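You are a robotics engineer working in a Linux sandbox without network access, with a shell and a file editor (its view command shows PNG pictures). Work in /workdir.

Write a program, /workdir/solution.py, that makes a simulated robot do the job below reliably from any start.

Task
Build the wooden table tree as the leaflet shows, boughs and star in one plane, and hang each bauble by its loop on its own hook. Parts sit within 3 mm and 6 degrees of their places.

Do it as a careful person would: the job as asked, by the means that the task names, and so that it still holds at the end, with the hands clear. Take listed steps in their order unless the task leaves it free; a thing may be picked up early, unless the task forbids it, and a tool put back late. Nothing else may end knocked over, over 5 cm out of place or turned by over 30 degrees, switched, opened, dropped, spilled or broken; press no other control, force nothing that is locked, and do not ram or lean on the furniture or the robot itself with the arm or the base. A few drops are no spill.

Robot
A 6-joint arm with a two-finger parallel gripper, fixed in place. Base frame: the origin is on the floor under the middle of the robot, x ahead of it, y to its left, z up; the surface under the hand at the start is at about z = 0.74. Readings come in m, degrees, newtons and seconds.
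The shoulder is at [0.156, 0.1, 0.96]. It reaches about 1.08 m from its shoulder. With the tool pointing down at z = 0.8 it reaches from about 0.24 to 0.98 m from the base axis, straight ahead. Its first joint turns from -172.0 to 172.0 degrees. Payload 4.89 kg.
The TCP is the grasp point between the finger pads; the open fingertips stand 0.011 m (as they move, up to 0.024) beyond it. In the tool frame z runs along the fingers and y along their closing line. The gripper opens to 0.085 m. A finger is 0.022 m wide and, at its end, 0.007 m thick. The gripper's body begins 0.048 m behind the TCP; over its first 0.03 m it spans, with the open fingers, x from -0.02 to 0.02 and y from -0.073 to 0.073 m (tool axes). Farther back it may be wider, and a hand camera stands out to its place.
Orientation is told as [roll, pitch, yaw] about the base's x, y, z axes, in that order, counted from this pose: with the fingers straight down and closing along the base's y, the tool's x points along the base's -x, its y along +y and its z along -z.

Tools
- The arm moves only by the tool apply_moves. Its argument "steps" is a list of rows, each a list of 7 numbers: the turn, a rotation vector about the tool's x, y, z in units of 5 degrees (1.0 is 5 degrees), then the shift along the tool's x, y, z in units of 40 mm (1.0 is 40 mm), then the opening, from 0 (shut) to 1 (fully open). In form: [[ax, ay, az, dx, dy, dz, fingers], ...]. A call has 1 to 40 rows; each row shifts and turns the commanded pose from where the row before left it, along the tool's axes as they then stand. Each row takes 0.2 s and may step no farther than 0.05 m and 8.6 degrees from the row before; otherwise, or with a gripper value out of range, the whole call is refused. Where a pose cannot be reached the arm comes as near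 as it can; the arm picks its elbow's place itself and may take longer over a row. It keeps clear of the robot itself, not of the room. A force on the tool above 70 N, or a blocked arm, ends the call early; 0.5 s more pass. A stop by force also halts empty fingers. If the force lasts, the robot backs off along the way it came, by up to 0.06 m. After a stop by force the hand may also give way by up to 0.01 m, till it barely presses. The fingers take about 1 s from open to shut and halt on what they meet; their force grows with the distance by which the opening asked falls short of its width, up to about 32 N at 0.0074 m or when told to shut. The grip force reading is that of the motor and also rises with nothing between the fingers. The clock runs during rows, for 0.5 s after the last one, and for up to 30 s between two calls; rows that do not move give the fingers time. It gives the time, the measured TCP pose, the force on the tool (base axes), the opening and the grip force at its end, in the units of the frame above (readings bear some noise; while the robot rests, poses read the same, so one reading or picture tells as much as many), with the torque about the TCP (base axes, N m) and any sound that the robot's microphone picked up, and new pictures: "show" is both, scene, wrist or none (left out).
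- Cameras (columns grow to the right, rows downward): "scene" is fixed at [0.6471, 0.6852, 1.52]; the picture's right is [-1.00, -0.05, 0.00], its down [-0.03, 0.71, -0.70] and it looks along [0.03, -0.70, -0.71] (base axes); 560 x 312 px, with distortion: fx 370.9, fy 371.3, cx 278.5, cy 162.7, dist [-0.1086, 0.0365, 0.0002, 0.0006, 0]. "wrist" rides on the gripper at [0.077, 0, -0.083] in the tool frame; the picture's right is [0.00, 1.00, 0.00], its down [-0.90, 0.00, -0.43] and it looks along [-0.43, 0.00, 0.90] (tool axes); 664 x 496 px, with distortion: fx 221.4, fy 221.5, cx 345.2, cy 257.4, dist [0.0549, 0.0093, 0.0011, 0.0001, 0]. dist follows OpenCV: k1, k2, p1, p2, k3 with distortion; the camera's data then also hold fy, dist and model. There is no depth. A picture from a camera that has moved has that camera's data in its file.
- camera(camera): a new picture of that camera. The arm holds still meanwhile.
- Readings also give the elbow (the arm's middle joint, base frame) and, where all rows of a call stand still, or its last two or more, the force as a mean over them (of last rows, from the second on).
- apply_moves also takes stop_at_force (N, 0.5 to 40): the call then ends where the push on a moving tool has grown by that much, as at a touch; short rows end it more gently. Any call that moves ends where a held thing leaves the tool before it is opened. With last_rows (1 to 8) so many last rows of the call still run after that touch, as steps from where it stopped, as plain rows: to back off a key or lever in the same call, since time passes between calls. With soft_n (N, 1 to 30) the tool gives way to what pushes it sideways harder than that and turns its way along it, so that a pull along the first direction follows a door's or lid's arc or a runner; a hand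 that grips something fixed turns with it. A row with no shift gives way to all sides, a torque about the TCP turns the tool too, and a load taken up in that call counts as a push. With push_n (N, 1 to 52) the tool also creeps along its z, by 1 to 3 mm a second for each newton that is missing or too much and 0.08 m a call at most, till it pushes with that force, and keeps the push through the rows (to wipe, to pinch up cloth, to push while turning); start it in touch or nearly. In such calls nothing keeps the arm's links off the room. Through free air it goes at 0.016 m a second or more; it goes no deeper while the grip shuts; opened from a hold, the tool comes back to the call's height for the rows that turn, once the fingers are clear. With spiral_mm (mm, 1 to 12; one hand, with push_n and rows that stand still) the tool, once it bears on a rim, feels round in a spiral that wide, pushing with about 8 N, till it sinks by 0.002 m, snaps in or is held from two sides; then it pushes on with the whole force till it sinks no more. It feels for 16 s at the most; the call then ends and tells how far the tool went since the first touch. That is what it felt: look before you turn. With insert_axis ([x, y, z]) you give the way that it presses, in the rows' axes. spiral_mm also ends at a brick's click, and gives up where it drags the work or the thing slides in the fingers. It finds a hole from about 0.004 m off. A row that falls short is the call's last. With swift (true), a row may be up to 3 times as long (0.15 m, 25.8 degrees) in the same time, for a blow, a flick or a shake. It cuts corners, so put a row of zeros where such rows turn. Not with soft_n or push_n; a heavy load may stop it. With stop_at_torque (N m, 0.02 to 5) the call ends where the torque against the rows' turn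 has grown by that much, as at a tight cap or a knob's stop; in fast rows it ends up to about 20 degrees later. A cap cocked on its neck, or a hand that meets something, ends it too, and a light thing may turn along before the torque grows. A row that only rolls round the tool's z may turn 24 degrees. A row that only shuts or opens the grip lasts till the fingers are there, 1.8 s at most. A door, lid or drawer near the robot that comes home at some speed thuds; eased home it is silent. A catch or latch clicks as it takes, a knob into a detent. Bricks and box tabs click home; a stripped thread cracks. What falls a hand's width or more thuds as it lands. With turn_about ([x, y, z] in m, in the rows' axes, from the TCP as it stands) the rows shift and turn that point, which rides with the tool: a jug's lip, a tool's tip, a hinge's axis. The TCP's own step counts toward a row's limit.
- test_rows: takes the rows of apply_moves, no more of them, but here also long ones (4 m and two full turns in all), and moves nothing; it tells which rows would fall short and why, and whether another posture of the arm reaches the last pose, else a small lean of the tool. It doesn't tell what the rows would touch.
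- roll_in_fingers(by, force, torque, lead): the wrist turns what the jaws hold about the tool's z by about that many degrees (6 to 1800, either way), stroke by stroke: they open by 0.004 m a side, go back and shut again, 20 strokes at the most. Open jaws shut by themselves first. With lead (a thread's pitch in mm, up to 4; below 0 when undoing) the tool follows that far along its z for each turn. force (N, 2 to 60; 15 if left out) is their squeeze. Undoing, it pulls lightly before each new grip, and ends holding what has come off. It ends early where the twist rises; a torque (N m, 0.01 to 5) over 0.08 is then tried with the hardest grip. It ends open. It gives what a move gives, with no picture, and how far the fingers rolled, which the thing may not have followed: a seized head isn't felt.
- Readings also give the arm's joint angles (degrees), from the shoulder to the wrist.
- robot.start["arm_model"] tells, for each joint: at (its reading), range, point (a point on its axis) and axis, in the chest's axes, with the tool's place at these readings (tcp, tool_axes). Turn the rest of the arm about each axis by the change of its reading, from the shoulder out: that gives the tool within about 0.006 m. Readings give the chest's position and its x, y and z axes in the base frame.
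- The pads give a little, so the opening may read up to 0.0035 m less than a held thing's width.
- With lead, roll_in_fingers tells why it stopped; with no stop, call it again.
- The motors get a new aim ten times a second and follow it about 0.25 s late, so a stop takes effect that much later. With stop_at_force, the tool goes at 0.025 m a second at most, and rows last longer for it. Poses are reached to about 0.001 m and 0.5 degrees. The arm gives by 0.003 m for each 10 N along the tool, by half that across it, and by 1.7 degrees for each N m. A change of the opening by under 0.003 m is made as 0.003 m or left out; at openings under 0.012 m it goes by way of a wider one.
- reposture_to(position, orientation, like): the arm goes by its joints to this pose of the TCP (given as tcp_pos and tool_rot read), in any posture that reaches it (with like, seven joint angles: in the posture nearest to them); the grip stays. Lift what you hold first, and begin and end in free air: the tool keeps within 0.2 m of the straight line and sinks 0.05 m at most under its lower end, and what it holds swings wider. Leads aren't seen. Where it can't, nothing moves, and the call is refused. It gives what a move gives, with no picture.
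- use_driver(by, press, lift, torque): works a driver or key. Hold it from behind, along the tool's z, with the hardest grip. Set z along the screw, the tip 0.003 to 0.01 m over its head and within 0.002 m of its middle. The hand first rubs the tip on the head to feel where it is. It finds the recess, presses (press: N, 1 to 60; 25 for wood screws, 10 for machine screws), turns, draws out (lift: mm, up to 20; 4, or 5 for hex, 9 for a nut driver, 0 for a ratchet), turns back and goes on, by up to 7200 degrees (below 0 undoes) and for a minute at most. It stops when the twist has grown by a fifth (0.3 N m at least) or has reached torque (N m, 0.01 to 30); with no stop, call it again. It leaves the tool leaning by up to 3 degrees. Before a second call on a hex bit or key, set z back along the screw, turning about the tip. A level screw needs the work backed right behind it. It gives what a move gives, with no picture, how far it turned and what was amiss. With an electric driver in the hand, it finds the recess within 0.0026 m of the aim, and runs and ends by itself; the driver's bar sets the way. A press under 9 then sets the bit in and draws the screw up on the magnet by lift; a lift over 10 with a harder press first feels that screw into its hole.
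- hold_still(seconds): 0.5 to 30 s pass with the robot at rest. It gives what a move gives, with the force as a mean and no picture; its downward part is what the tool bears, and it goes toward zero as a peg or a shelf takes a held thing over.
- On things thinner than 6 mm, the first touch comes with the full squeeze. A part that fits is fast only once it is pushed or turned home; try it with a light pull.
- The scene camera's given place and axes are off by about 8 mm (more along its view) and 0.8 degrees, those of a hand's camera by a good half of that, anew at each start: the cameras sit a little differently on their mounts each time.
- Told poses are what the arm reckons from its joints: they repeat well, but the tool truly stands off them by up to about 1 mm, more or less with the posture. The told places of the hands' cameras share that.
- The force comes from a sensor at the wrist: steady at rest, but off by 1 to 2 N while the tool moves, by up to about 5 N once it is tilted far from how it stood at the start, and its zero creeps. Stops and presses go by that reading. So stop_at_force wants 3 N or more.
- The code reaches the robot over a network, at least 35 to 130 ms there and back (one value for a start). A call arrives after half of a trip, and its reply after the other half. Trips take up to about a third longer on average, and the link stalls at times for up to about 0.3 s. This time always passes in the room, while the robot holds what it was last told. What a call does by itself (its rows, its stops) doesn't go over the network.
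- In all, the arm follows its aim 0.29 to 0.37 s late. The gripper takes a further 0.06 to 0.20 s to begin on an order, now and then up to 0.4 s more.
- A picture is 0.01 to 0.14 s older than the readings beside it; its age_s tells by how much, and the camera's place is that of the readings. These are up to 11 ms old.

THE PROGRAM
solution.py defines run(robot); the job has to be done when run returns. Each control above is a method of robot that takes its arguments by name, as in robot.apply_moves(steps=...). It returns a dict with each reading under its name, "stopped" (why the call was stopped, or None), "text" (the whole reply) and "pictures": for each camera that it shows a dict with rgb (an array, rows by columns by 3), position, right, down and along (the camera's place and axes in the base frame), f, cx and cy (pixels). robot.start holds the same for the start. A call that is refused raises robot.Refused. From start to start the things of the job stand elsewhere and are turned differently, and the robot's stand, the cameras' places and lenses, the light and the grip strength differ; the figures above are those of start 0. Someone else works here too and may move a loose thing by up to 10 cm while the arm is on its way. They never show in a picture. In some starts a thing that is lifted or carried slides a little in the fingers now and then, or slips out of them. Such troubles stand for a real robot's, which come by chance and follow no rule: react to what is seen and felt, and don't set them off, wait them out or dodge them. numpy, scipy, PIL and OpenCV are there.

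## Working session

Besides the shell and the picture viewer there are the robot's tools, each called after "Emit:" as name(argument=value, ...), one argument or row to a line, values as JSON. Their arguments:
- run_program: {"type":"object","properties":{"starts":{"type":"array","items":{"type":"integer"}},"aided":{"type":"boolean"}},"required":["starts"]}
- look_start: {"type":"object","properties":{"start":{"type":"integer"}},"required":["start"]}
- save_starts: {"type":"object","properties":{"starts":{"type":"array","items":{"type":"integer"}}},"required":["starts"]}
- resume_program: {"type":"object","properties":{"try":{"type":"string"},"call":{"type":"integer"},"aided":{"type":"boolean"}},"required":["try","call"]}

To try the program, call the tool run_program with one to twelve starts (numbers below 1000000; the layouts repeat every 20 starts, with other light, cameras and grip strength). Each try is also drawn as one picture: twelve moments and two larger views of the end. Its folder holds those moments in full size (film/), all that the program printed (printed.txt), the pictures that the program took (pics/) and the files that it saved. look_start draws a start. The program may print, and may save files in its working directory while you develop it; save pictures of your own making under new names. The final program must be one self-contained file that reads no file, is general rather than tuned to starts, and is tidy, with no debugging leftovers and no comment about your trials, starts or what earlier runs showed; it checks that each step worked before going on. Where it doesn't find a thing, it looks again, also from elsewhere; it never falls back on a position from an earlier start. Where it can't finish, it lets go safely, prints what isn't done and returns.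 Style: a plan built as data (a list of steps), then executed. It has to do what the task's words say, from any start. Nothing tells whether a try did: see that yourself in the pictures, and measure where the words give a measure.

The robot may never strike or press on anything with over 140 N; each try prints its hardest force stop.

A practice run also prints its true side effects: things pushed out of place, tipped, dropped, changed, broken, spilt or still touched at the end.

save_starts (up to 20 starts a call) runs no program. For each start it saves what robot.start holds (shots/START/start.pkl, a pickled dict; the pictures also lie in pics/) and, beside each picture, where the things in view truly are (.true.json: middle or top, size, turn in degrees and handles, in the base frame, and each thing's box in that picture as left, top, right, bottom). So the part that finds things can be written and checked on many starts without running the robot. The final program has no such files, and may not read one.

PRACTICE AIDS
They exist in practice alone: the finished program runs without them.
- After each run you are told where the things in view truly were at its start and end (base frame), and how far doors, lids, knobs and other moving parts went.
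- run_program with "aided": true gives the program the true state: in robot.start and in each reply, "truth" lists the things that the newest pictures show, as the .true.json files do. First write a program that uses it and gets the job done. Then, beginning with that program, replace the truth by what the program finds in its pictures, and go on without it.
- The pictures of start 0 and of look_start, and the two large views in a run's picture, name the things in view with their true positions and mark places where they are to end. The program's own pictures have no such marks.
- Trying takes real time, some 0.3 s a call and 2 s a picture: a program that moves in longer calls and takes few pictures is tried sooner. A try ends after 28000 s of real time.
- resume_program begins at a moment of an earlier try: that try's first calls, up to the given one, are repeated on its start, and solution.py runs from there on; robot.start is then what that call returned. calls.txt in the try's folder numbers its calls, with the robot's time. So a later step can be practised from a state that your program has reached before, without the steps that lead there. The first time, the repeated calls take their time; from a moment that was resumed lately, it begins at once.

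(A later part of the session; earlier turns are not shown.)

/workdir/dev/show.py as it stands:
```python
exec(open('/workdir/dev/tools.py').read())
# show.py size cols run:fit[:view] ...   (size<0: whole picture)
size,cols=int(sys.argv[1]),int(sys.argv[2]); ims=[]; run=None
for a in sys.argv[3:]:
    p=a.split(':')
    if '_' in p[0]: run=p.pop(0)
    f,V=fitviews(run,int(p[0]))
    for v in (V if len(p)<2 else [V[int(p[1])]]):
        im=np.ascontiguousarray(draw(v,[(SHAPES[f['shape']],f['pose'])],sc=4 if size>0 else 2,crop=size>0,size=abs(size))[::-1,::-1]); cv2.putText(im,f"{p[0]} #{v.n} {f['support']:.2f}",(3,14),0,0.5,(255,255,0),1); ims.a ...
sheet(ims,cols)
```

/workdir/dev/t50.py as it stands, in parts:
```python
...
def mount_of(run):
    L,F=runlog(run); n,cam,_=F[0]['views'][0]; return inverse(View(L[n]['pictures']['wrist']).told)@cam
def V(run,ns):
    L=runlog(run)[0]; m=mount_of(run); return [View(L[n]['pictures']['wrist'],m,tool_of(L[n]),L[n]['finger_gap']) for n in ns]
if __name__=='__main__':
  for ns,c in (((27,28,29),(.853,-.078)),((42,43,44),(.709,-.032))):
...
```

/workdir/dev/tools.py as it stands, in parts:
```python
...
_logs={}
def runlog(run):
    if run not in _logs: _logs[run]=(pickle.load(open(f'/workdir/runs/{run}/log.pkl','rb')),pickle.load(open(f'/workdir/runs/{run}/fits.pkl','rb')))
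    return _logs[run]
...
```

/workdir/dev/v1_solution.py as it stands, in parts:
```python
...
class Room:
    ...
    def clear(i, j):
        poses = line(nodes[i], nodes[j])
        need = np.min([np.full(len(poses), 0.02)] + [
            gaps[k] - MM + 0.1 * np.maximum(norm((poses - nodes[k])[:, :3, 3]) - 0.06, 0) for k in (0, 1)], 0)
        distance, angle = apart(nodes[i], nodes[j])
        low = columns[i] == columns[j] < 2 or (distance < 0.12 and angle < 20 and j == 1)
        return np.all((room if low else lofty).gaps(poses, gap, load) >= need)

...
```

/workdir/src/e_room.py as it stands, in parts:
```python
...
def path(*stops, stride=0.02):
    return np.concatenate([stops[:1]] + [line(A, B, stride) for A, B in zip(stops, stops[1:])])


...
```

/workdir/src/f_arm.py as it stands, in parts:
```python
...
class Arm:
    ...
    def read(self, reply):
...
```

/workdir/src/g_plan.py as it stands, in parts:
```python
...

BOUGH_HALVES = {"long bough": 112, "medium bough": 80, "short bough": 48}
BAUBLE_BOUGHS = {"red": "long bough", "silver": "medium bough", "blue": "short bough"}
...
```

```bash
cd /workdir; python dev/show.py 330 4 024_start59:56:0 024_start59:56:1 024_start59:20:0 024_start59:20:1 024_start59:11:0 024_start59:11:1 027_start83:81:0 027_start90:0:0; grep -E "fit(5|6|11|12|20|44|56|57|60|64) " runs/024_start59/trace.txt | sed 's/  */ /g'
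```

```text
 fit5 FOOT v2 sup 0.74 moved [-0.34 -0.74 0. ] [0. 0. 0.09] -> [ 543.46 -544.51 740. ] yaw 24.02 up [0. 0.]
 fit6 FOOT_HOLE v2 sup 1.00 moved [-0.01 0.02 0. ] [ 0. 0. -0.] -> [ 543.45 -544.49 740. ] yaw 24.02 up [0. 0.]
 fit11 FOOT v2 sup 0.55 moved [0.68 0.46 0. ] [-0.16 -0.24 0. ] -> [ 543.88 -543.8 740. ] yaw 24.02 up [-0.28 0.05]
 fit12 TRUNK v2 sup 0.89 moved [ 0.26 -0.1 -0.11] [ 0.13 -0.15 -0.99] -> [ 542.59 -543.68 748.42] yaw -66.53 up [-0.1 0.14]
 fit20 TRUNK v2 sup 0.63 moved [-0.5 0.07 0.1 ] [-0.04 -0.07 0.55] -> [ 542.11 -543.82 746.1 ] yaw 24.03 up [-0.18 0.15]
 fit44 TRUNK v2 sup 0.62 moved [-0.15 0.39 0.02] [-0.16 -0.14 -0.05] -> [ 542.53 -543.6 746.16] yaw 23.86 up [-0.17 0.11]
 fit56 TRUNK v2 sup 0.48 moved [-0.19 1.04 0.02] [-0.06 -0.06 -0.04] -> [ 542.24 -543.14 746.18] yaw 23.82 up [-0.07 0.01]
 fit57 None v3 sup 0.76 moved [-0.11 3.41 1.44] [0. 0. 5.19] -> [ 543.45 -544.04 741.44] yaw 24.20 up [0. 0.]
 fit60 TRUNK v2 sup 0.52 moved [0.2 0.65 0.02] [-0.15 -0.1 0.03] -> [ 542.75 -543.34 746.18] yaw 23.90 up [-0.14 0.07]
 fit64 TRUNK v2 sup 0.66 moved [-0. 0.41 0.02] [ 0.03 0.3 -0.04] -> [ 542.67 -543.65 746.18] yaw 23.82 up [0.3 0.07]
```

View /workdir/v/a.png

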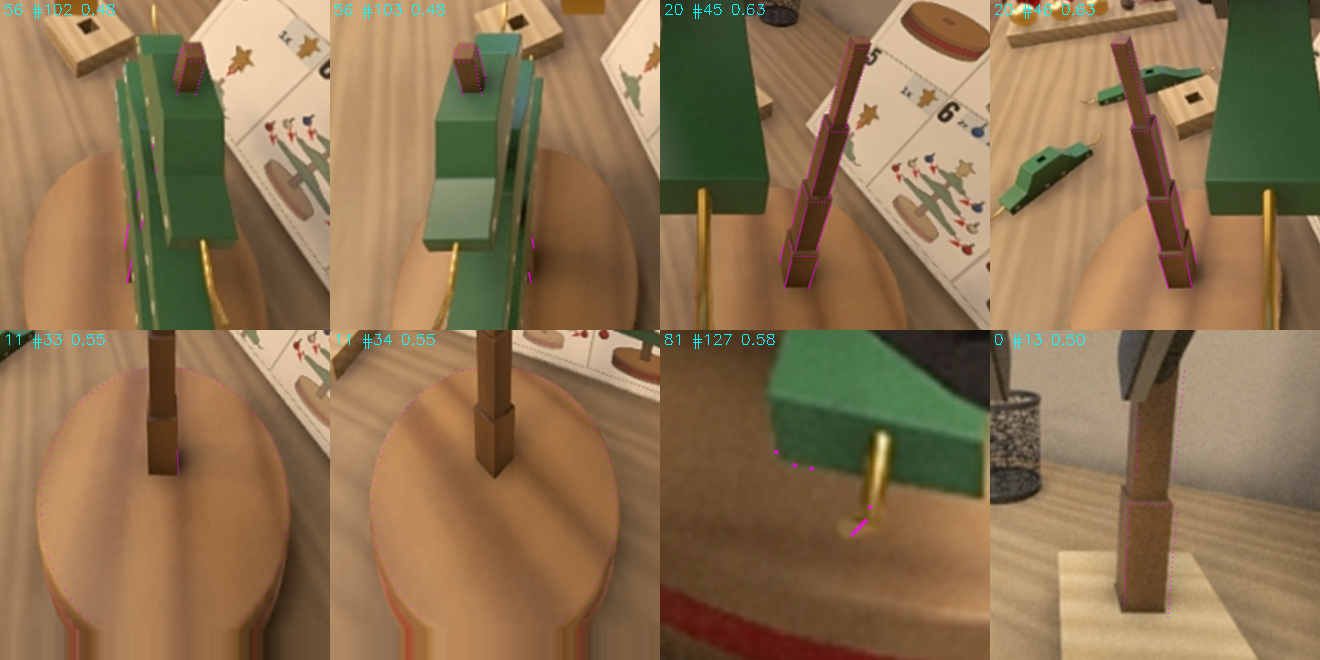

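```bash
cd /workdir; cat > dev/t52.py <<'EOF'
exec(open('/workdir/dev/t50.py').read().split("if __name__")[0])
for run in sorted(os.path.basename(p) for pat in sys.argv[1:] for p in glob.glob(f'runs/{pat}_*')):
    L,F=runlog(run); m=mount_of(run); n0=F[0]['views'][0][0]
    nv=sum('wrist' in r.get('pictures',{}) for r in L[:n0])
    hole=next((i for i,f in enumerate(F) if f['shape']=='FOOT_HOLE'),None)
    if hole is None: continue
    n=F[hole]['views'][0][0]; ft=[t for r in L[n:n+2] for t in r.get('truth',[]) if 'foot' in t['name']]
    tz=[f['pose'][2,3]*1000-746 for f in F[hole:] if f['shape']=='TRUNK' and f['slack'][2]==2 and f['pose'][2,3]>.7][:1]
    bz=[round(f['pose'][2,3]*1000-z,1) for nm,z in (('long bough',828),('medium bough',892),('short bough',956)) for f in F if f['shape']==nm and f['slack'][2]==2 and f['pose'][2,3]>.8]
    print(run[2:].replace('_start',':'),nv,'mount',np.round(m[:3,3]*1000,1),'foot err',np.round((F[hole]['pose'][:2,3]-ft[0]['centre'][:2])*1000,1) if ft else None,'z',np.round(tz+bz,1)); _logs.clear()
EOF
python dev/t52.py 023 024 026 027
```

```text
3:43 12 mount [-1.4  4.  -9.4] foot err [-1.3  0.4] z []
3:48 12 mount [-0.3  0.5  9.9] foot err [1.  0.5] z []
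3:49 12 mount [ 1.9 -2.4  0.7] foot err [-0.4 -0.6] z []
3:50 12 mount [4.4 2.6 2.9] foot err [1.3 0.2] z []
3:51 12 mount [-2.  -1.8  7.8] foot err [0.7 0.3] z []
3:52 12 mount [ 1.5 -4.  -1.4] foot err [ 0.8 -1.1] z []
3:54 12 mount [1.  1.3 5.6] foot err [0.3 0.4] z []
3:56 12 mount [ 1.4 -1.6  6.4] foot err [ 0.7 -1.3] z []
3:57 12 mount [-4.8  3.1 -1.4] foot err [0.2 0.7] z []
3:59 9 mount [ 0.7  1.8 -2.2] foot err [ 2.2 -0.7] z []
4:57 12 mount [-5.1  3.  -1.6] foot err [0.2 0.3] z [1.2 1.4 1.6 0.9]
4:59 9 mount [ 1.3  2.3 -2.4] foot err [ 2.4 -0.5] z [2.4 1.9 1.6 2. ]
4:63 12 mount [-1.2  2.1 -7.4] foot err [-0.2  0.4] z [0.3 0.6 0.4 0.7]
4:64 12 mount [ 2.6 -5.3  3.1] foot err [ 0.8 -0.8] z [ 0.1  0.   0.  -0.1]
4:65 12 mount [1.9 2.6 6.3] foot err [-1.1  0.1] z [-0.8  0.3  0.8  0.7]
4:73 11 mount [ 2.2 -1.7 -0.1] foot err [0.5 1.1] z [ 1.3 -0.   0.4  0.5]
4:75 12 mount [ 4.4 -4.   2. ] foot err [-0.4  0.9] z [-1.1 -0.7 -1.7 -1. ]
4:78 12 mount [-3.9 -3.6 -2.9] foot err [-1.1  1. ] z [ 1.7 -0.8 -0.8 -0.8]
6:69 12 mount [-2.9  1.1  5.8] foot err [-0.5 -0.9] z [-0.2  0.5  0.4  0.8]
6:71 12 mount [ 3.  -0.2 10.6] foot err [0.8 1.4] z [-0.2 -0.2 -0.1  0.1]
6:72 12 mount [2.  2.9 9. ] foot err [1.  0.4] z [ 0.4  0.   0.7 -0.5]
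6:74 12 mount [-0.2 -4.2 -3.4] foot err [ 0.  -0.2] z [-0.7 -0.6 -1.  -0.4]
6:76 12 mount [ 2.2 -2.  -3.3] foot err [-0.7  0.3] z [-0.1]
6:79 9 mount [ 1.9 -3.8 -6. ] foot err [ 0.3 -0.3] z [ 1.2 -0.4 -0.   0.3]
7:80 12 mount [-0.4  1.4 -3.2] foot err [0.5 0.4] z [ 0.2 -0.3  0.1  0.1]
7:81 13 mount [-1.4 -0.9 -5.9] foot err [-0.6  0.9] z [-0.2  0.1 -0.1 -0.3]
7:82 12 mount [-1.3  1.3  9.8] foot err [0.6 1. ] z [ 0.3  0.8 -0.2  0.4]
7:83 12 mount [0.8 4.3 5.7] foot err [0.6 1.1] z [-0.3  0.3  0.3  0.3]
7:84 12 mount [  0.7   2.  -13.4] foot err [ 0.7 -1.1] z [0.6 0.8 0.9 0.6]
7:85 12 mount [-1.4  0.7 -7.8] foot err [-0.3 -0.2] z [-0.4  0.5  0.6  0.4]
7:86 12 mount [ 1.2  3.5 -1.8] foot err [ 0.5 -0.2] z [ 0.3  0.  -0.  -0.3]
7:87 12 mount [ 0.  -3.   1.6] foot err [0.4 2.3] z [ 0.4 -0.8 -0.6 -0.6]
7:88 12 mount [-1.7  1.1 -1.1] foot err [-0.2  0.1] z [-0.7  0.1  0.3  0.2]
7:89 12 mount [-1.7  0.7  4.4] foot err [-0.1 -0.9] z [0.9 0.4 1.3 0.9]
7:90 12 mount [4.4 3.3 5. ] foot err [0.  0.6] z [-1.4 -2.  -1.5 -1.5]
7:91 12 mount [-3.2  1.9 -7.8] foot err [1.2 0.1] z [0.8 0.2 0.1 0.1]
```

```bash
cd /workdir && wc -l src/*.py && cat src/a_geometry.py src/b_shapes.py
```

```text
  103 src/a_geometry.py
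  199 src/b_shapes.py
  227 src/c_vision.py
   46 src/d_calibration.py
  156 src/d_finding.py
  149 src/e_room.py
   64 src/f_arm.py
  227 src/g_plan.py
  202 src/h_bench.py
  381 src/i_job.py
 1754 total
"""Builds the wooden table tree and hangs its baubles.

Every part is measured with the hand camera just before it is taken, again in the fingers, and once
more after it has been let go. Lengths are in metres and angles in degrees; a pose is a 4 x 4 matrix.
"""
import collections
import contextlib
import copy
import dataclasses
import functools
import heapq
import itertools
import math

import cv2
import numpy as np
from scipy.ndimage import maximum_filter
from scipy.optimize import least_squares
from scipy.spatial import ConvexHull, cKDTree
from scipy.spatial.transform import Rotation

MM = 0.001
TABLE = 0.74
X, Y, Z = np.eye(3)


class Trouble(Exception):
    """A step did not work out."""


# ---------------------------------------------------------------- poses

def pose(place=(0, 0, 0), turn=(0, 0, 0)):
    """The pose at a place, turned by a rotation vector."""
    T = np.eye(4)
    T[:3, :3] = cv2.Rodrigues(np.radians(np.array(turn, float)))[0]
    T[:3, 3] = place
    return T


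def upright(place, yaw):
    return pose(place, (0, 0, yaw))


def tool_pose(place, yaw, lean=0.0):
    """The hand pointing down and leaning ahead along yaw; its camera is behind, looking that way."""
    return upright(place, yaw) @ pose(turn=(0, 180 - lean, 0))


def inverse(T):
    return np.linalg.inv(T)


def carry(T, points):
    return np.asarray(points, float) @ T[:3, :3].T + T[:3, 3]


def shifted(T, by):
    T = T.copy()
    T[:3, 3] += by
    return T


def turn_of(T):
    return Rotation.from_matrix(T[:3, :3]).as_rotvec(degrees=True)


def azimuth(way):
    return math.degrees(math.atan2(way[1], way[0]))


def yaw_of(T):
    return azimuth(T[:3, 0])


def tilt_of(T):
    return math.degrees(math.acos(np.clip(T[2, 2], -1, 1)))


def heading(yaw):
    return np.array([math.cos(math.radians(yaw)), math.sin(math.radians(yaw)), 0.0])


def wrap(angle, period=360.0):
    return (angle + period / 2) % period - period / 2


def norm(v):
    return np.linalg.norm(v, axis=-1)


def unit(v):
    return v / np.maximum(norm(v), 1e-12)[..., None]


def apart(A, B):
    """Distance and angle between two poses."""
    return norm(A[:3, 3] - B[:3, 3]), norm(turn_of(inverse(A) @ B))


def is_near(A, B, distance, angle):
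    return np.all(np.less(apart(A, B), (distance, angle)))


# ---------------------------------------------------------------- the parts' shapes
# A part's origin is the middle of its underside (a bauble's: of its ball), z is up, x is lengthwise.

class Shape:
    """Marks along the edges and wires one can see, convex solids that hide them, and boxes to keep clear of.

    It is put together in mm.
    """

    def __init__(self, ball=0.0):
        self.ball, self.solids, self.bulk = ball, [], []
        self.points, self.tangents = np.zeros((0, 3)), np.zeros((0, 3))
        self.radii, self.lines = np.zeros(0), np.zeros(0, int)

    def solid(self, corners):
        self.solids.append(np.unique(ConvexHull(np.array(corners) * MM).equations.round(7), axis=0))
        return self

    def block(self, xs, ys, zs, turn=(0, 0, 0)):
        spans = np.array([xs, ys, zs]) * MM
        self.bulk.append((pose(turn=turn) @ pose(spans.mean(1)), np.ptp(spans, axis=1) / 2))
        return self

    def marks(self, points, tangents, radius=0.0):
        self.lines = np.r_[self.lines, np.full(len(points), len(self.points))]
        self.points = np.r_[self.points, points * MM]
        self.tangents = np.r_[self.tangents, unit(tangents)]
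        self.radii = np.r_[self.radii, np.full(len(points), radius * MM)]
        return self

    def line(self, *corners, radius=0.0, spacing=2.0):
        for a, b in zip(np.array(corners[:-1], float), np.array(corners[1:], float)):
            count = max(2, round(norm(b - a) / spacing))
            shares = (np.arange(count)[:, None] + 1) / (count + 1)
            self.marks(a + shares * (b - a), np.tile(b - a, (count, 1)), radius)
        return self

    def square(self, width, z, depth=None, spacing=2.0):
        x, y = width / 2, (depth or width) / 2
        return self.line((x, y, z), (-x, y, z), (-x, -y, z), (x, -y, z), (x, y, z), spacing=spacing)

    def box(self, width, depth, low, high, spacing=2.0):
        feet = list(itertools.product((-width / 2, width / 2), (-depth / 2, depth / 2)))
        for x, y in feet:
            self.line((x, y, low), (x, y, high), spacing=spacing)
        self.square(width, high, depth, spacing).block((-width / 2, width / 2), (-depth / 2, depth / 2), (low, high))
        return self.solid([(x, y, z) for x, y in feet for z in (low, high)])

    def slab(self, outline, pieces, thickness, creases):
        """An outline in x and z, cut from a plank; pieces list the corners of its convex parts."""
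        sides = (-thickness / 2, thickness / 2)
        for y in sides:
            self.line(*[(x, y, z) for x, z in outline + outline[:1]])
        for i in creases:
            self.line(*[(outline[i][0], y, outline[i][1]) for y in sides])
        for piece in pieces:
            self.solid([(outline[i][0], y, outline[i][1]) for i in piece for y in sides])
        return self

    def seen_from(self, eye):
        """The shape with marks round the outline of its ball, if it has one."""
        if not self.ball:
            return self
        towards, share = unit(eye), min(self.ball / norm(eye), 0.9)
        ring = circle(1, 40) @ np.linalg.svd(towards[None])[2][1:]
        outline = self.ball / MM * (share * towards + math.sqrt(1 - share ** 2) * ring)
        return copy.copy(self).marks(outline, np.cross(towards, ring))

    def says(self, index):
        """How much each of these marks has to say; those on one long line mostly repeat each other."""
        return np.bincount(self.lines[index])[self.lines[index]] ** -0.5

    def hides(self, points, eye):
        """Which of these points are out of sight from the eye, all in the shape's own frame."""
        hidden = np.zeros(len(points), bool)
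        for planes in self.solids:
            out = points @ planes[:, :3].T + planes[:, 3] + 0.05 * MM
            rate = (eye - points) @ planes[:, :3].T
            cut = -out / np.where(np.abs(rate) < 1e-12, 1e-12, rate)
            enter = np.where(rate < 0, cut, 0).max(1)
            leave = np.where(rate >= 0, cut, 1).min(1)
            hidden |= np.maximum(enter, 0) < np.minimum(leave, 1)
        return hidden


def joined(parts):
    """One shape with the marks and solids of these (shape, pose) pairs."""
    whole = Shape()
    for shape, T in parts:
        whole.lines = np.r_[whole.lines, shape.lines + len(whole.points)]
        whole.points = np.r_[whole.points, carry(T, shape.points)]
        whole.tangents = np.r_[whole.tangents, shape.tangents @ T[:3, :3].T]
        whole.radii = np.r_[whole.radii, shape.radii]
        whole.solids += [planes @ inverse(T) for planes in shape.solids]
    return whole


def resting(shape, T, level):
    """The pose moved up or down till the shape rests at a level."""
    lowest = min(carry(T, shape.points)[:, 2].min(), T[2, 3] - shape.ball if shape.ball else math.inf)
    return shifted(T, (level - lowest) * Z)


BEVEL = 0.3  # mm by which broken edges make a wooden part look narrower
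FOOT_RADIUS, FOOT_HEIGHT, FOOT_FLOOR = 85 * MM, 36 * MM, 6 * MM
TRUNK_STEPS = ((20, 0, 82), (16, 82, 146), (12, 146, 210), (8, 210, 266))  # width, from, to in mm
TRUNK_HEIGHT, HOLDER_HEIGHT, HOLDER_FLOOR = 266 * MM, 30 * MM, 5 * MM
BOUGH_HEIGHT, BOUGH_WIDTH = 34 * MM, 24 * MM
STAR_SPAN, STAR_ARMS = 56.6 * MM, 52.4 * MM  # across the tips of its arms, and how high they are
HOOK = ((0, 7.0), (12.5, 4.0), (23.5, 10.0))  # root, dip and tip in mm: out from the bough's end, and up
BOARD_HEIGHT, BALL_RADIUS, BALL_SUNK = 26 * MM, 14 * MM, 4 * MM
LOOP_HEIGHT, LOOP_RADIUS = 24.8 * MM, 7.5 * MM
PACKING = [(colour, x * MM, y * MM) for colour, y in (("red", -85), ("silver", -29), ("blue", 27)) for x in (-30, 30)]
PACKING += [("gold", 0.0, 92 * MM)]  # what stands where on the board


def circle(radius, count, first=0.0, last=360.0):
    angles = np.radians(np.linspace(first, last, count, endpoint=False))
    return radius * np.c_[np.cos(angles), np.sin(angles)]


def foot_shape(with_rim):
    shape = Shape().square(20.5, 36.3, spacing=1.5).solid([(x, y, z) for x, y in circle(82, 24) for z in (0, 35.4)])
    for turn in (0, 45, 90, 135):
        shape.block((-85, 85), (-35, 35), (0, 36), (0, 0, turn))
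    if with_rim:
        rim = circle(83.4, 90)
        shape.marks(np.c_[rim, np.full(90, 35.5)], np.c_[-rim[:, 1], rim[:, 0], np.zeros(90)])
    return shape


def trunk_shape():
    shape = Shape()
    for width, low, high in TRUNK_STEPS:
        shape.box(width - BEVEL, width - BEVEL, low, high, spacing=2.5)
    return shape.square(20 - BEVEL, 0)


def bough_shape(half, hole):
    right = [(half, 0), (half, 11), (0.6 * half, 15.3), (16, 34)]
    outline = right + [(-x, z) for x, z in right[::-1]]
    shape = Shape().slab(outline, [(0, 1, 2, 5, 6, 7), (2, 3, 4, 5)], 24 - BEVEL, (0, 1, 3, 4, 6, 7))
    for side in (-1, 1):
        shape.line(*[(side * (half + out), 0, up) for out, up in HOOK], radius=1.2)
    for reach, top in ((half, 15), (0.6 * half, 24), (0.3 * half + 8, 34)):
        shape.block((-reach, reach), (-12, 12), (0, top))
    return shape.block((-half - 25, half + 25), (-1.5, 1.5), (3, 11)).square(hole, 34, spacing=1.5)


def star_shape():
    left = [(-7.5, 53.6), (-28.3, 52.4), (-12.4, 39.3), (-17.4, 19.5), (-8, 25.3), (-8, 0)]
    outline = [(0, 72.7)] + left + [(-x, z) for x, z in left[::-1]]
    pieces = [(12, 0, 1), (1, 2, 3), (10, 11, 12), (3, 4, 5), (8, 9, 10), (5, 6, 7, 8), (1, 3, 5, 8, 10, 12)]
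    shape = Shape().slab(outline, pieces, 14, (0, 2, 4, 6, 7, 9, 11))
    return shape.block((-8, 8), (-7, 7), (0, 73)).block((-29, 29), (-7, 7), (19, 54))


def bauble_shape():
    """The loop stands in the plane of y and z."""
    loop = circle(LOOP_RADIUS / MM, 30, -55, 245)
    ball = [(x * math.cos(t), y * math.cos(t), 13.8 * math.sin(t))
            for x, y in circle(13.8, 10) for t in np.radians([-80, -50, -17, 17, 50, 80])]
    flat = np.zeros(len(loop))
    shape = Shape(BALL_RADIUS).solid(ball).block((-13, 13), (-13, 13), (-13, 13)).block((-2, 2), (-8, 8), (13, 33))
    return shape.marks(np.c_[flat, loop] + (0, 0, LOOP_HEIGHT / MM), np.c_[flat, -loop[:, 1], loop[:, 0]], radius=0.7)


def finger_reach(gap):
    """How far the fingertips stand beyond the TCP at an opening."""
    return (math.sqrt(57.0 ** 2 - (gap / MM / 2 - 5) ** 2) - 32) * MM


@functools.cache
def hand_shape(gap):
    """The gripper with its camera in the tool frame, a little stouter than it is."""
    shape, pad, tip = Shape(), gap / MM / 2, finger_reach(gap) / MM
    for side in (-1, 1):
        shape.solid([(x, side * y, z) for x in (-12, 12) for y, z in
                     ((pad - 0.5, tip + 1), (pad + 9, tip + 1), (pad + 14, tip - 38), (pad - 0.5, tip - 38))])
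        shape.solid([(x, side * y, z) for x in (-20, 20) for y, z in
                     ((pad - 0.5, tip - 38), (pad + 34, tip - 44), (75, -80), (5, -80))])
        for half, thick, span in ((11, 9, (tip - 19, tip)), (11, 15, (tip - 40, tip - 19)), (20, 34, (-80, tip - 40))):
            shape.block((-half, half), (side * pad, side * (pad + thick)), span)
    shape.solid(list(itertools.product((-21, 21), (-40, 40), (-80, -56))))
    shape.solid(list(itertools.product((-38, 38), (-45, 45), (-150, -72))))
    shape.block((-21, 21), (-60, 60), (-95, -48)).block((-42, 42), (-45, 45), (-310, -73))
    return shape.block((-62, 0), (-21, 21), (-129, -73)).block((0, 103), (-22, 22), (-120, -73))


FOOT, FOOT_HOLE = foot_shape(True), foot_shape(False)
TRUNK, STAR, BAUBLE, BALL = trunk_shape(), star_shape(), bauble_shape(), Shape(BALL_RADIUS)
HOLDER = Shape().box(80, 80, 0, 30, spacing=4)
BOARD = Shape().box(116, 250, 0, 26, spacing=6)
TABLETOP = Shape().block((-2000, 2000), (-2000, 2000), (-100, 0))
LEAFLET_LEAN = 30  # it leans back along its y from its front edge, with the wall behind it
LEAFLET = (Shape().block((-225, 225), (-8, 40), (0, 316), (-LEAFLET_LEAN, 0, 0))
           .block((-225, 225), (0, 200), (0, 20)).block((-1000, 1000), (215, 400), (0, 1500))
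           .solid([(x, y, z) for x in (-225, 225) for y, z in ((-5, 0), (155, 280), (200, 0))]))
```

```bash
cd /workdir && cat src/c_vision.py src/d_calibration.py
```

```text
# ---------------------------------------------------------------- pictures, and fitting shapes to them

GAMMA = 2.2


class View:
    """A picture with its camera; mount is the correction to the camera's told pose."""

    def __init__(self, picture, mount=None, tool=None, gap=None):
        self.image = picture["rgb"].astype(np.float32)
        self.light = (self.image / 255) ** GAMMA
        self.size = np.array(self.image.shape[1::-1])
        u, _, vt = np.linalg.svd(np.array([picture[axis] for axis in ("right", "down", "along")], float).T)
        self.told = pose(picture["position"])
        self.told[:3, :3] = u @ vt
        self.camera = self.told if mount is None else self.told @ mount
        self.focal = np.array([picture["f"], picture.get("fy", picture["f"])], float)
        self.middle = np.array([picture["cx"], picture["cy"]], float)
        self.lens = np.array(picture.get("dist", np.zeros(5)), float)
        self.tool = tool
        self.blockers = [] if tool is None else [(hand_shape(round(gap, 3)), tool)]

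    @property
    def eye(self):
        return self.camera[:3, 3]

    def edges(self):
        """For each pixel the squared colour slopes, from which the slope in any direction follows."""
        down, right = np.gradient(cv2.GaussianBlur(self.image, (0, 0), 0.7), axis=(0, 1))
        return cv2.GaussianBlur(np.dstack([(right * right).sum(2), (right * down).sum(2), (down * down).sum(2)]), (0, 0), 0.8)

    def behind(self, *blockers):
        """This view with more (shape, pose) pairs in the way."""
        view = copy.copy(self)
        view.blockers = self.blockers + list(blockers)
        return view

    def from_tool(self):
        """This view in the tool frame."""
        view, back = copy.copy(self), inverse(self.tool)
        view.camera, view.blockers = back @ self.camera, [(shape, back @ T) for shape, T in self.blockers]
        return view

    def foreseen(self, tool, gap):
        """A view that tells what would be in sight with the hand at another pose and opening."""
        view = copy.copy(self)
        view.camera, view.tool = tool @ inverse(self.tool) @ self.camera, tool
        view.blockers = [(hand_shape(round(gap, 3)), tool)]
        return view

    def project(self, points):
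        q = (np.asarray(points, float) - self.eye) @ self.camera[:3, :3]
        x, y = np.moveaxis(np.clip(q[..., :2] / np.maximum(q[..., 2:], 1e-6), -2, 2), -1, 0)
        k1, k2, p1, p2, k3 = self.lens
        r = x * x + y * y
        gain = 1 + r * (k1 + r * (k2 + r * k3))
        bent = [x * gain + 2 * p1 * x * y + p2 * (r + 2 * x * x), y * gain + p1 * (r + 2 * y * y) + 2 * p2 * x * y]
        return np.stack(bent, -1) * self.focal + self.middle

    def rays(self, pixels):
        matrix = np.array([[self.focal[0], 0, self.middle[0]], [0, self.focal[1], self.middle[1]], [0, 0, 1]])
        flat = cv2.undistortPointsIter(np.asarray(pixels, float).reshape(-1, 1, 2), matrix, self.lens,
                                       None, None, (3, 30, 1e-7)).reshape(-1, 2)
        return unit(np.c_[flat, np.ones(len(flat))] @ self.camera[:3, :3].T)

    def at_height(self, pixels, z):
        rays = self.rays(pixels)
        return self.eye + rays * ((z - self.eye[2]) / np.minimum(rays[:, 2], -1e-3))[:, None]

    def frames(self, points, border=4):
        pixels = self.project(points)
        ahead = (np.asarray(points) - self.eye) @ self.camera[:3, 2] > 0.01
        return ahead & np.all((pixels >= border) & (pixels <= self.size - 1 - border), -1)

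    def sees(self, points, border=4):
        seen = self.frames(points, border)
        for shape, T in self.blockers:
            back = inverse(T)
            seen[seen] = ~shape.hides(carry(back, points[seen]), carry(back, self.eye))
        return seen

    def colours(self, pixels, image=None, how=cv2.INTER_CUBIC):
        """The colours at an array of pixels, rows by columns by 2."""
        grid = np.clip(pixels, -10, 5000).astype(np.float32)
        return cv2.remap(self.image if image is None else image, grid[..., 0], grid[..., 1], how,
                         borderMode=cv2.BORDER_REPLICATE)


def marks_in_sight(view, shape, T):
    """The shape's marks that the view shows clear of each other: indices, pixels, normals and weights."""
    points = carry(T, shape.points)
    index = np.flatnonzero(view.sees(points) & ~shape.hides(shape.points, carry(inverse(T), view.eye)))
    pixels = view.project(points[index])
    along = view.project(points[index] + shape.tangents[index] @ T[:3, :3].T * MM) - pixels
    normals = unit(along[:, ::-1] * (1, -1))
    keep = norm(along) > 0.15
    if len(index) > 1:
        i, j = cKDTree(pixels).query_pairs(5.0, output_type="ndarray").T
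        gap = np.abs(np.sum((pixels[i] - pixels[j]) * normals[i], 1))
        crowded = ((shape.lines[index[i]] != shape.lines[index[j]]) & (gap > 0.6) & (gap < 2.6)
                   & (np.abs(np.sum(normals[i] * normals[j], 1)) > 0.9))
        keep[i[crowded]] = keep[j[crowded]] = False
    return index[keep], pixels[keep], normals[keep], np.minimum(norm(along)[keep], 1.0)


def contrast(view, image, pixels, normals, widths, offsets):
    """At these offsets across each mark: the size of the colour step, or how a wire of that half width stands out."""
    spots = pixels[:, None] + offsets[..., None] * normals[:, None]
    along = normals[:, None, ::-1] * (1, -1)

    def band(across):
        centre = spots + across[:, None, None] * normals[:, None]
        return sum(view.colours(centre + k * along, image) for k in (-1, 0, 1)) / 3

    wire = widths > 0
    half = np.where(wire, widths + 1.3, 0.6)
    left, right = band(-half), band(half)
    size = norm(right - left)
    if wire.any():
        core = (band(widths * 0.5) + band(-widths * 0.5)) / 2
        size[wire] = np.sqrt(np.maximum(np.sum((core - left) * (core - right), 2), 0))[wire]
    return size


def find_edges(view, pixels, normals, widths, reach):
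    """The offset and strength of the likeliest edge near each mark.

    It is placed in linear light, because there the lens's blur does not shift it to the dark side.
    """
    offsets = np.arange(-reach - 0.5, reach + 0.51, 0.5)
    size = contrast(view, view.image, pixels, normals, widths, offsets[None])
    middle = size[:, 1:-1]
    peaks = (middle >= size[:, :-2]) & (middle >= size[:, 2:])
    merit = peaks * np.sqrt(middle) * np.exp(-0.5 * (offsets[1:-1] / reach) ** 2)
    rows, best = np.arange(len(pixels)), merit.argmax(1) + 1
    near = offsets[best, None] + np.arange(-3, 4) * 0.5
    linear = contrast(view, view.light, pixels, normals, widths, near)
    top = linear[:, 1:-1].argmax(1) + 1
    a, b, c = (linear[rows, top + k] for k in (-1, 0, 1))
    fine = np.clip(0.5 * (a - c) / np.minimum(a - 2 * b + c, -1e-9), -1, 1)
    return near[rows, top] + 0.5 * fine, np.where(merit.max(1) > 0, size[rows, best], 0)


@dataclasses.dataclass
class Fit:
    """A fitted pose, and the share of marks that the pictures bear out."""
    pose: np.ndarray
    support: float = 0.0


def matches(view, shape, T, reach):
    """Marks of the shape, where the view shows them, the normals there, weights, and whether each is distinct."""
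    shape = shape.seen_from(carry(inverse(T), view.eye))
    index, pixels, normals, weights = marks_in_sight(view, shape, T)
    if len(index) == 0:
        return None
    widths = shape.radii[index] * view.focal[0] / norm(carry(T, shape.points[index]) - view.eye)
    offsets, strength = find_edges(view, pixels, normals, widths, reach)
    trust = weights * strength ** 2 / (strength ** 2 + 12.0 ** 2) * np.where(widths > 0, 0.3, 1.0)
    return (shape.points[index], pixels + offsets[:, None] * normals, normals, trust,
            weights * shape.says(index), strength > 5)


def fit(shape, T, views, slack, reaches=(6, 4, 3, 2, 2), about=None):
    """Moves a pose till the shape's marks lie on the pictures' edges.

    slack tells how far it may be off: mm along and degrees about the axes of a frame, by default the shape's own.
    """
    slack = np.array(slack, float)
    free = np.flatnonzero(slack)
    frame = T if about is None else about
    local = inverse(frame) @ T

    def moved(x):
        step = np.zeros(6)
        step[free] = x
        return frame @ pose(step[:3] * MM, step[3:]) @ local

    def misses(x):
        now = moved(x)
        return np.concatenate([np.sum((view.project(carry(now, m[0])) - m[1]) * m[2], 1) for view, m in found])

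    x = np.zeros(len(free))
    for reach in reaches:
        found = [(view, m) for view in views if (m := matches(view, shape, moved(x), reach))]
        if sum(len(m[0]) for _, m in found) < 8:
            return Fit(T)
        trust, weights, distinct = (np.concatenate([m[k] for _, m in found]) for k in (3, 4, 5))
        miss = misses(x)
        slopes = np.stack([(misses(x + 0.01 * e) - miss) / 0.01 for e in np.eye(len(free))], 1)
        step = np.zeros(len(free))
        for scale in np.geomspace(reach * 0.6, reach * 0.25, 6):
            weight = trust / (1 + ((miss + slopes @ step) / scale) ** 2) ** 2
            stiffness = slopes.T @ (slopes * weight[:, None]) + np.diag(slack[free] ** -2.0)
            step = -np.linalg.solve(stiffness, slopes.T @ (weight * miss) + x / slack[free] ** 2)
        x = x + step
    return Fit(moved(x), np.average(distinct & (np.abs(misses(x)) < 0.8), weights=weights))


def best_fit(shape, starts, *arguments, merit=lambda found: found.support, **options):
    return max((fit(shape, T, *arguments, **options) for T in starts), key=merit)


def scan(shape, starts, views, spans, about=None, count=8):
    """From grids of poses round the starts, those where the marks lie best on edges; spans is ordered as a fit's slack."""
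    grid = np.stack(np.meshgrid(*(np.atleast_1d(span) for span in spans), indexing="ij"), -1)
    steps = np.tile(np.eye(4), (grid[..., 0].size, 1, 1))
    steps[:, :3, :3] = Rotation.from_rotvec(grid.reshape(-1, 6)[:, 3:], degrees=True).as_matrix()
    steps[:, :3, 3] = grid.reshape(-1, 6)[:, :3] * MM
    peaks = []
    for T in starts:
        frame = T if about is None else about
        poses, scores = frame @ steps @ inverse(frame) @ T, np.zeros(len(steps))
        for view in views:
            outline = shape.seen_from(carry(inverse(T), view.eye))
            index, _, normals, weights = (column[::2] for column in marks_in_sight(view, outline, T))
            if len(index):
                points = (poses[:, :3, :3] @ outline.points[index].T + poses[:, :3, 3:]).swapaxes(1, 2)
                tensor = view.colours(view.project(points), view.edges, cv2.INTER_LINEAR)
                x, y = normals.T
                slope = np.sqrt(np.abs(np.sum(tensor * np.c_[x * x, 2 * x * y, y * y], 2)))
                scores += (slope / (slope + 5) - 0.35) @ (weights * outline.says(index))
        tops = scores >= maximum_filter(scores.reshape(grid.shape[:-1]), 3).ravel()
        peaks += zip(scores[tops], poses[tops])
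    return [T for _, T in heapq.nlargest(count, peaks, key=lambda peak: peak[0])]


# ---------------------------------------------------------------- how the hand camera sits on its mount

def features(view):
    grey = cv2.cvtColor(view.image.astype(np.uint8), cv2.COLOR_RGB2GRAY)
    spots, marks = cv2.SIFT_create(contrastThreshold=0.02, enable_precise_upscale=True).detectAndCompute(grey, None)
    if len(spots) < 2:
        return np.zeros((0, 3)), marks
    rays = view.rays([spot.pt for spot in spots])
    keep = (np.array([spot.size for spot in spots]) < 9) & view.sees(view.eye + 0.5 * rays)
    return rays[keep] @ view.camera[:3, :3], marks[keep]


def calibrate(views):
    """The mount under which rays to the same spot from different views meet, and those spots."""
    found, pairs, rays = [features(view) for view in views], [], []
    for (i, (rays_i, marks_i)), (j, (rays_j, marks_j)) in itertools.combinations(enumerate(found), 2):
        if min(len(rays_i), len(rays_j)) > 1 and norm(views[i].eye - views[j].eye) > 0.03:
            for best, second in cv2.BFMatcher().knnMatch(marks_i, marks_j, k=2):
                if best.distance < 0.7 * second.distance:
                    pairs.append((i, j))
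                    rays.append((rays_i[best.queryIdx], rays_j[best.trainIdx]))
    if len(pairs) < 50:
        raise Trouble("the pictures have too little in common to check the camera")
    pairs, rays, told = np.array(pairs), np.array(rays), np.array([view.told for view in views])

    def sights(x):
        cameras = (told @ pose(x[:3] * MM, x[3:]))[pairs]
        return cameras[:, :, :3, 3], np.einsum("nkij,nkj->nki", cameras[:, :, :3, :3], rays)

    def misses(x):
        eyes, ways = sights(x)
        normals = np.cross(unit(eyes[:, 1] - eyes[:, 0])[:, None], ways)
        miss = np.sum(normals[:, 0] * ways[:, 1], 1) / norm(normals.reshape(-1, 6))
        return np.r_[miss * views[0].focal[0], x / (40, 40, 40, 4, 4, 4)]

    x = np.zeros(6)
    for scale in (2.0, 0.6, 0.3):
        solved = least_squares(misses, x, loss="cauchy", f_scale=scale)
        x = solved.x
    eyes, ways = sights(x)
    across = np.cross(ways[:, 0], ways[:, 1])
    depth = np.sum(np.cross(eyes[:, 1] - eyes[:, 0], ways[:, 1]) * across, 1) / norm(across) ** 2
    sound = (np.abs(solved.fun[:-6]) < 0.6) & (depth > 0) & (norm(across) > 0.1)
    return pose(x[:3] * MM, x[3:]), (eyes[:, 0] + depth[:, None] * ways[:, 0])[sound]
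```

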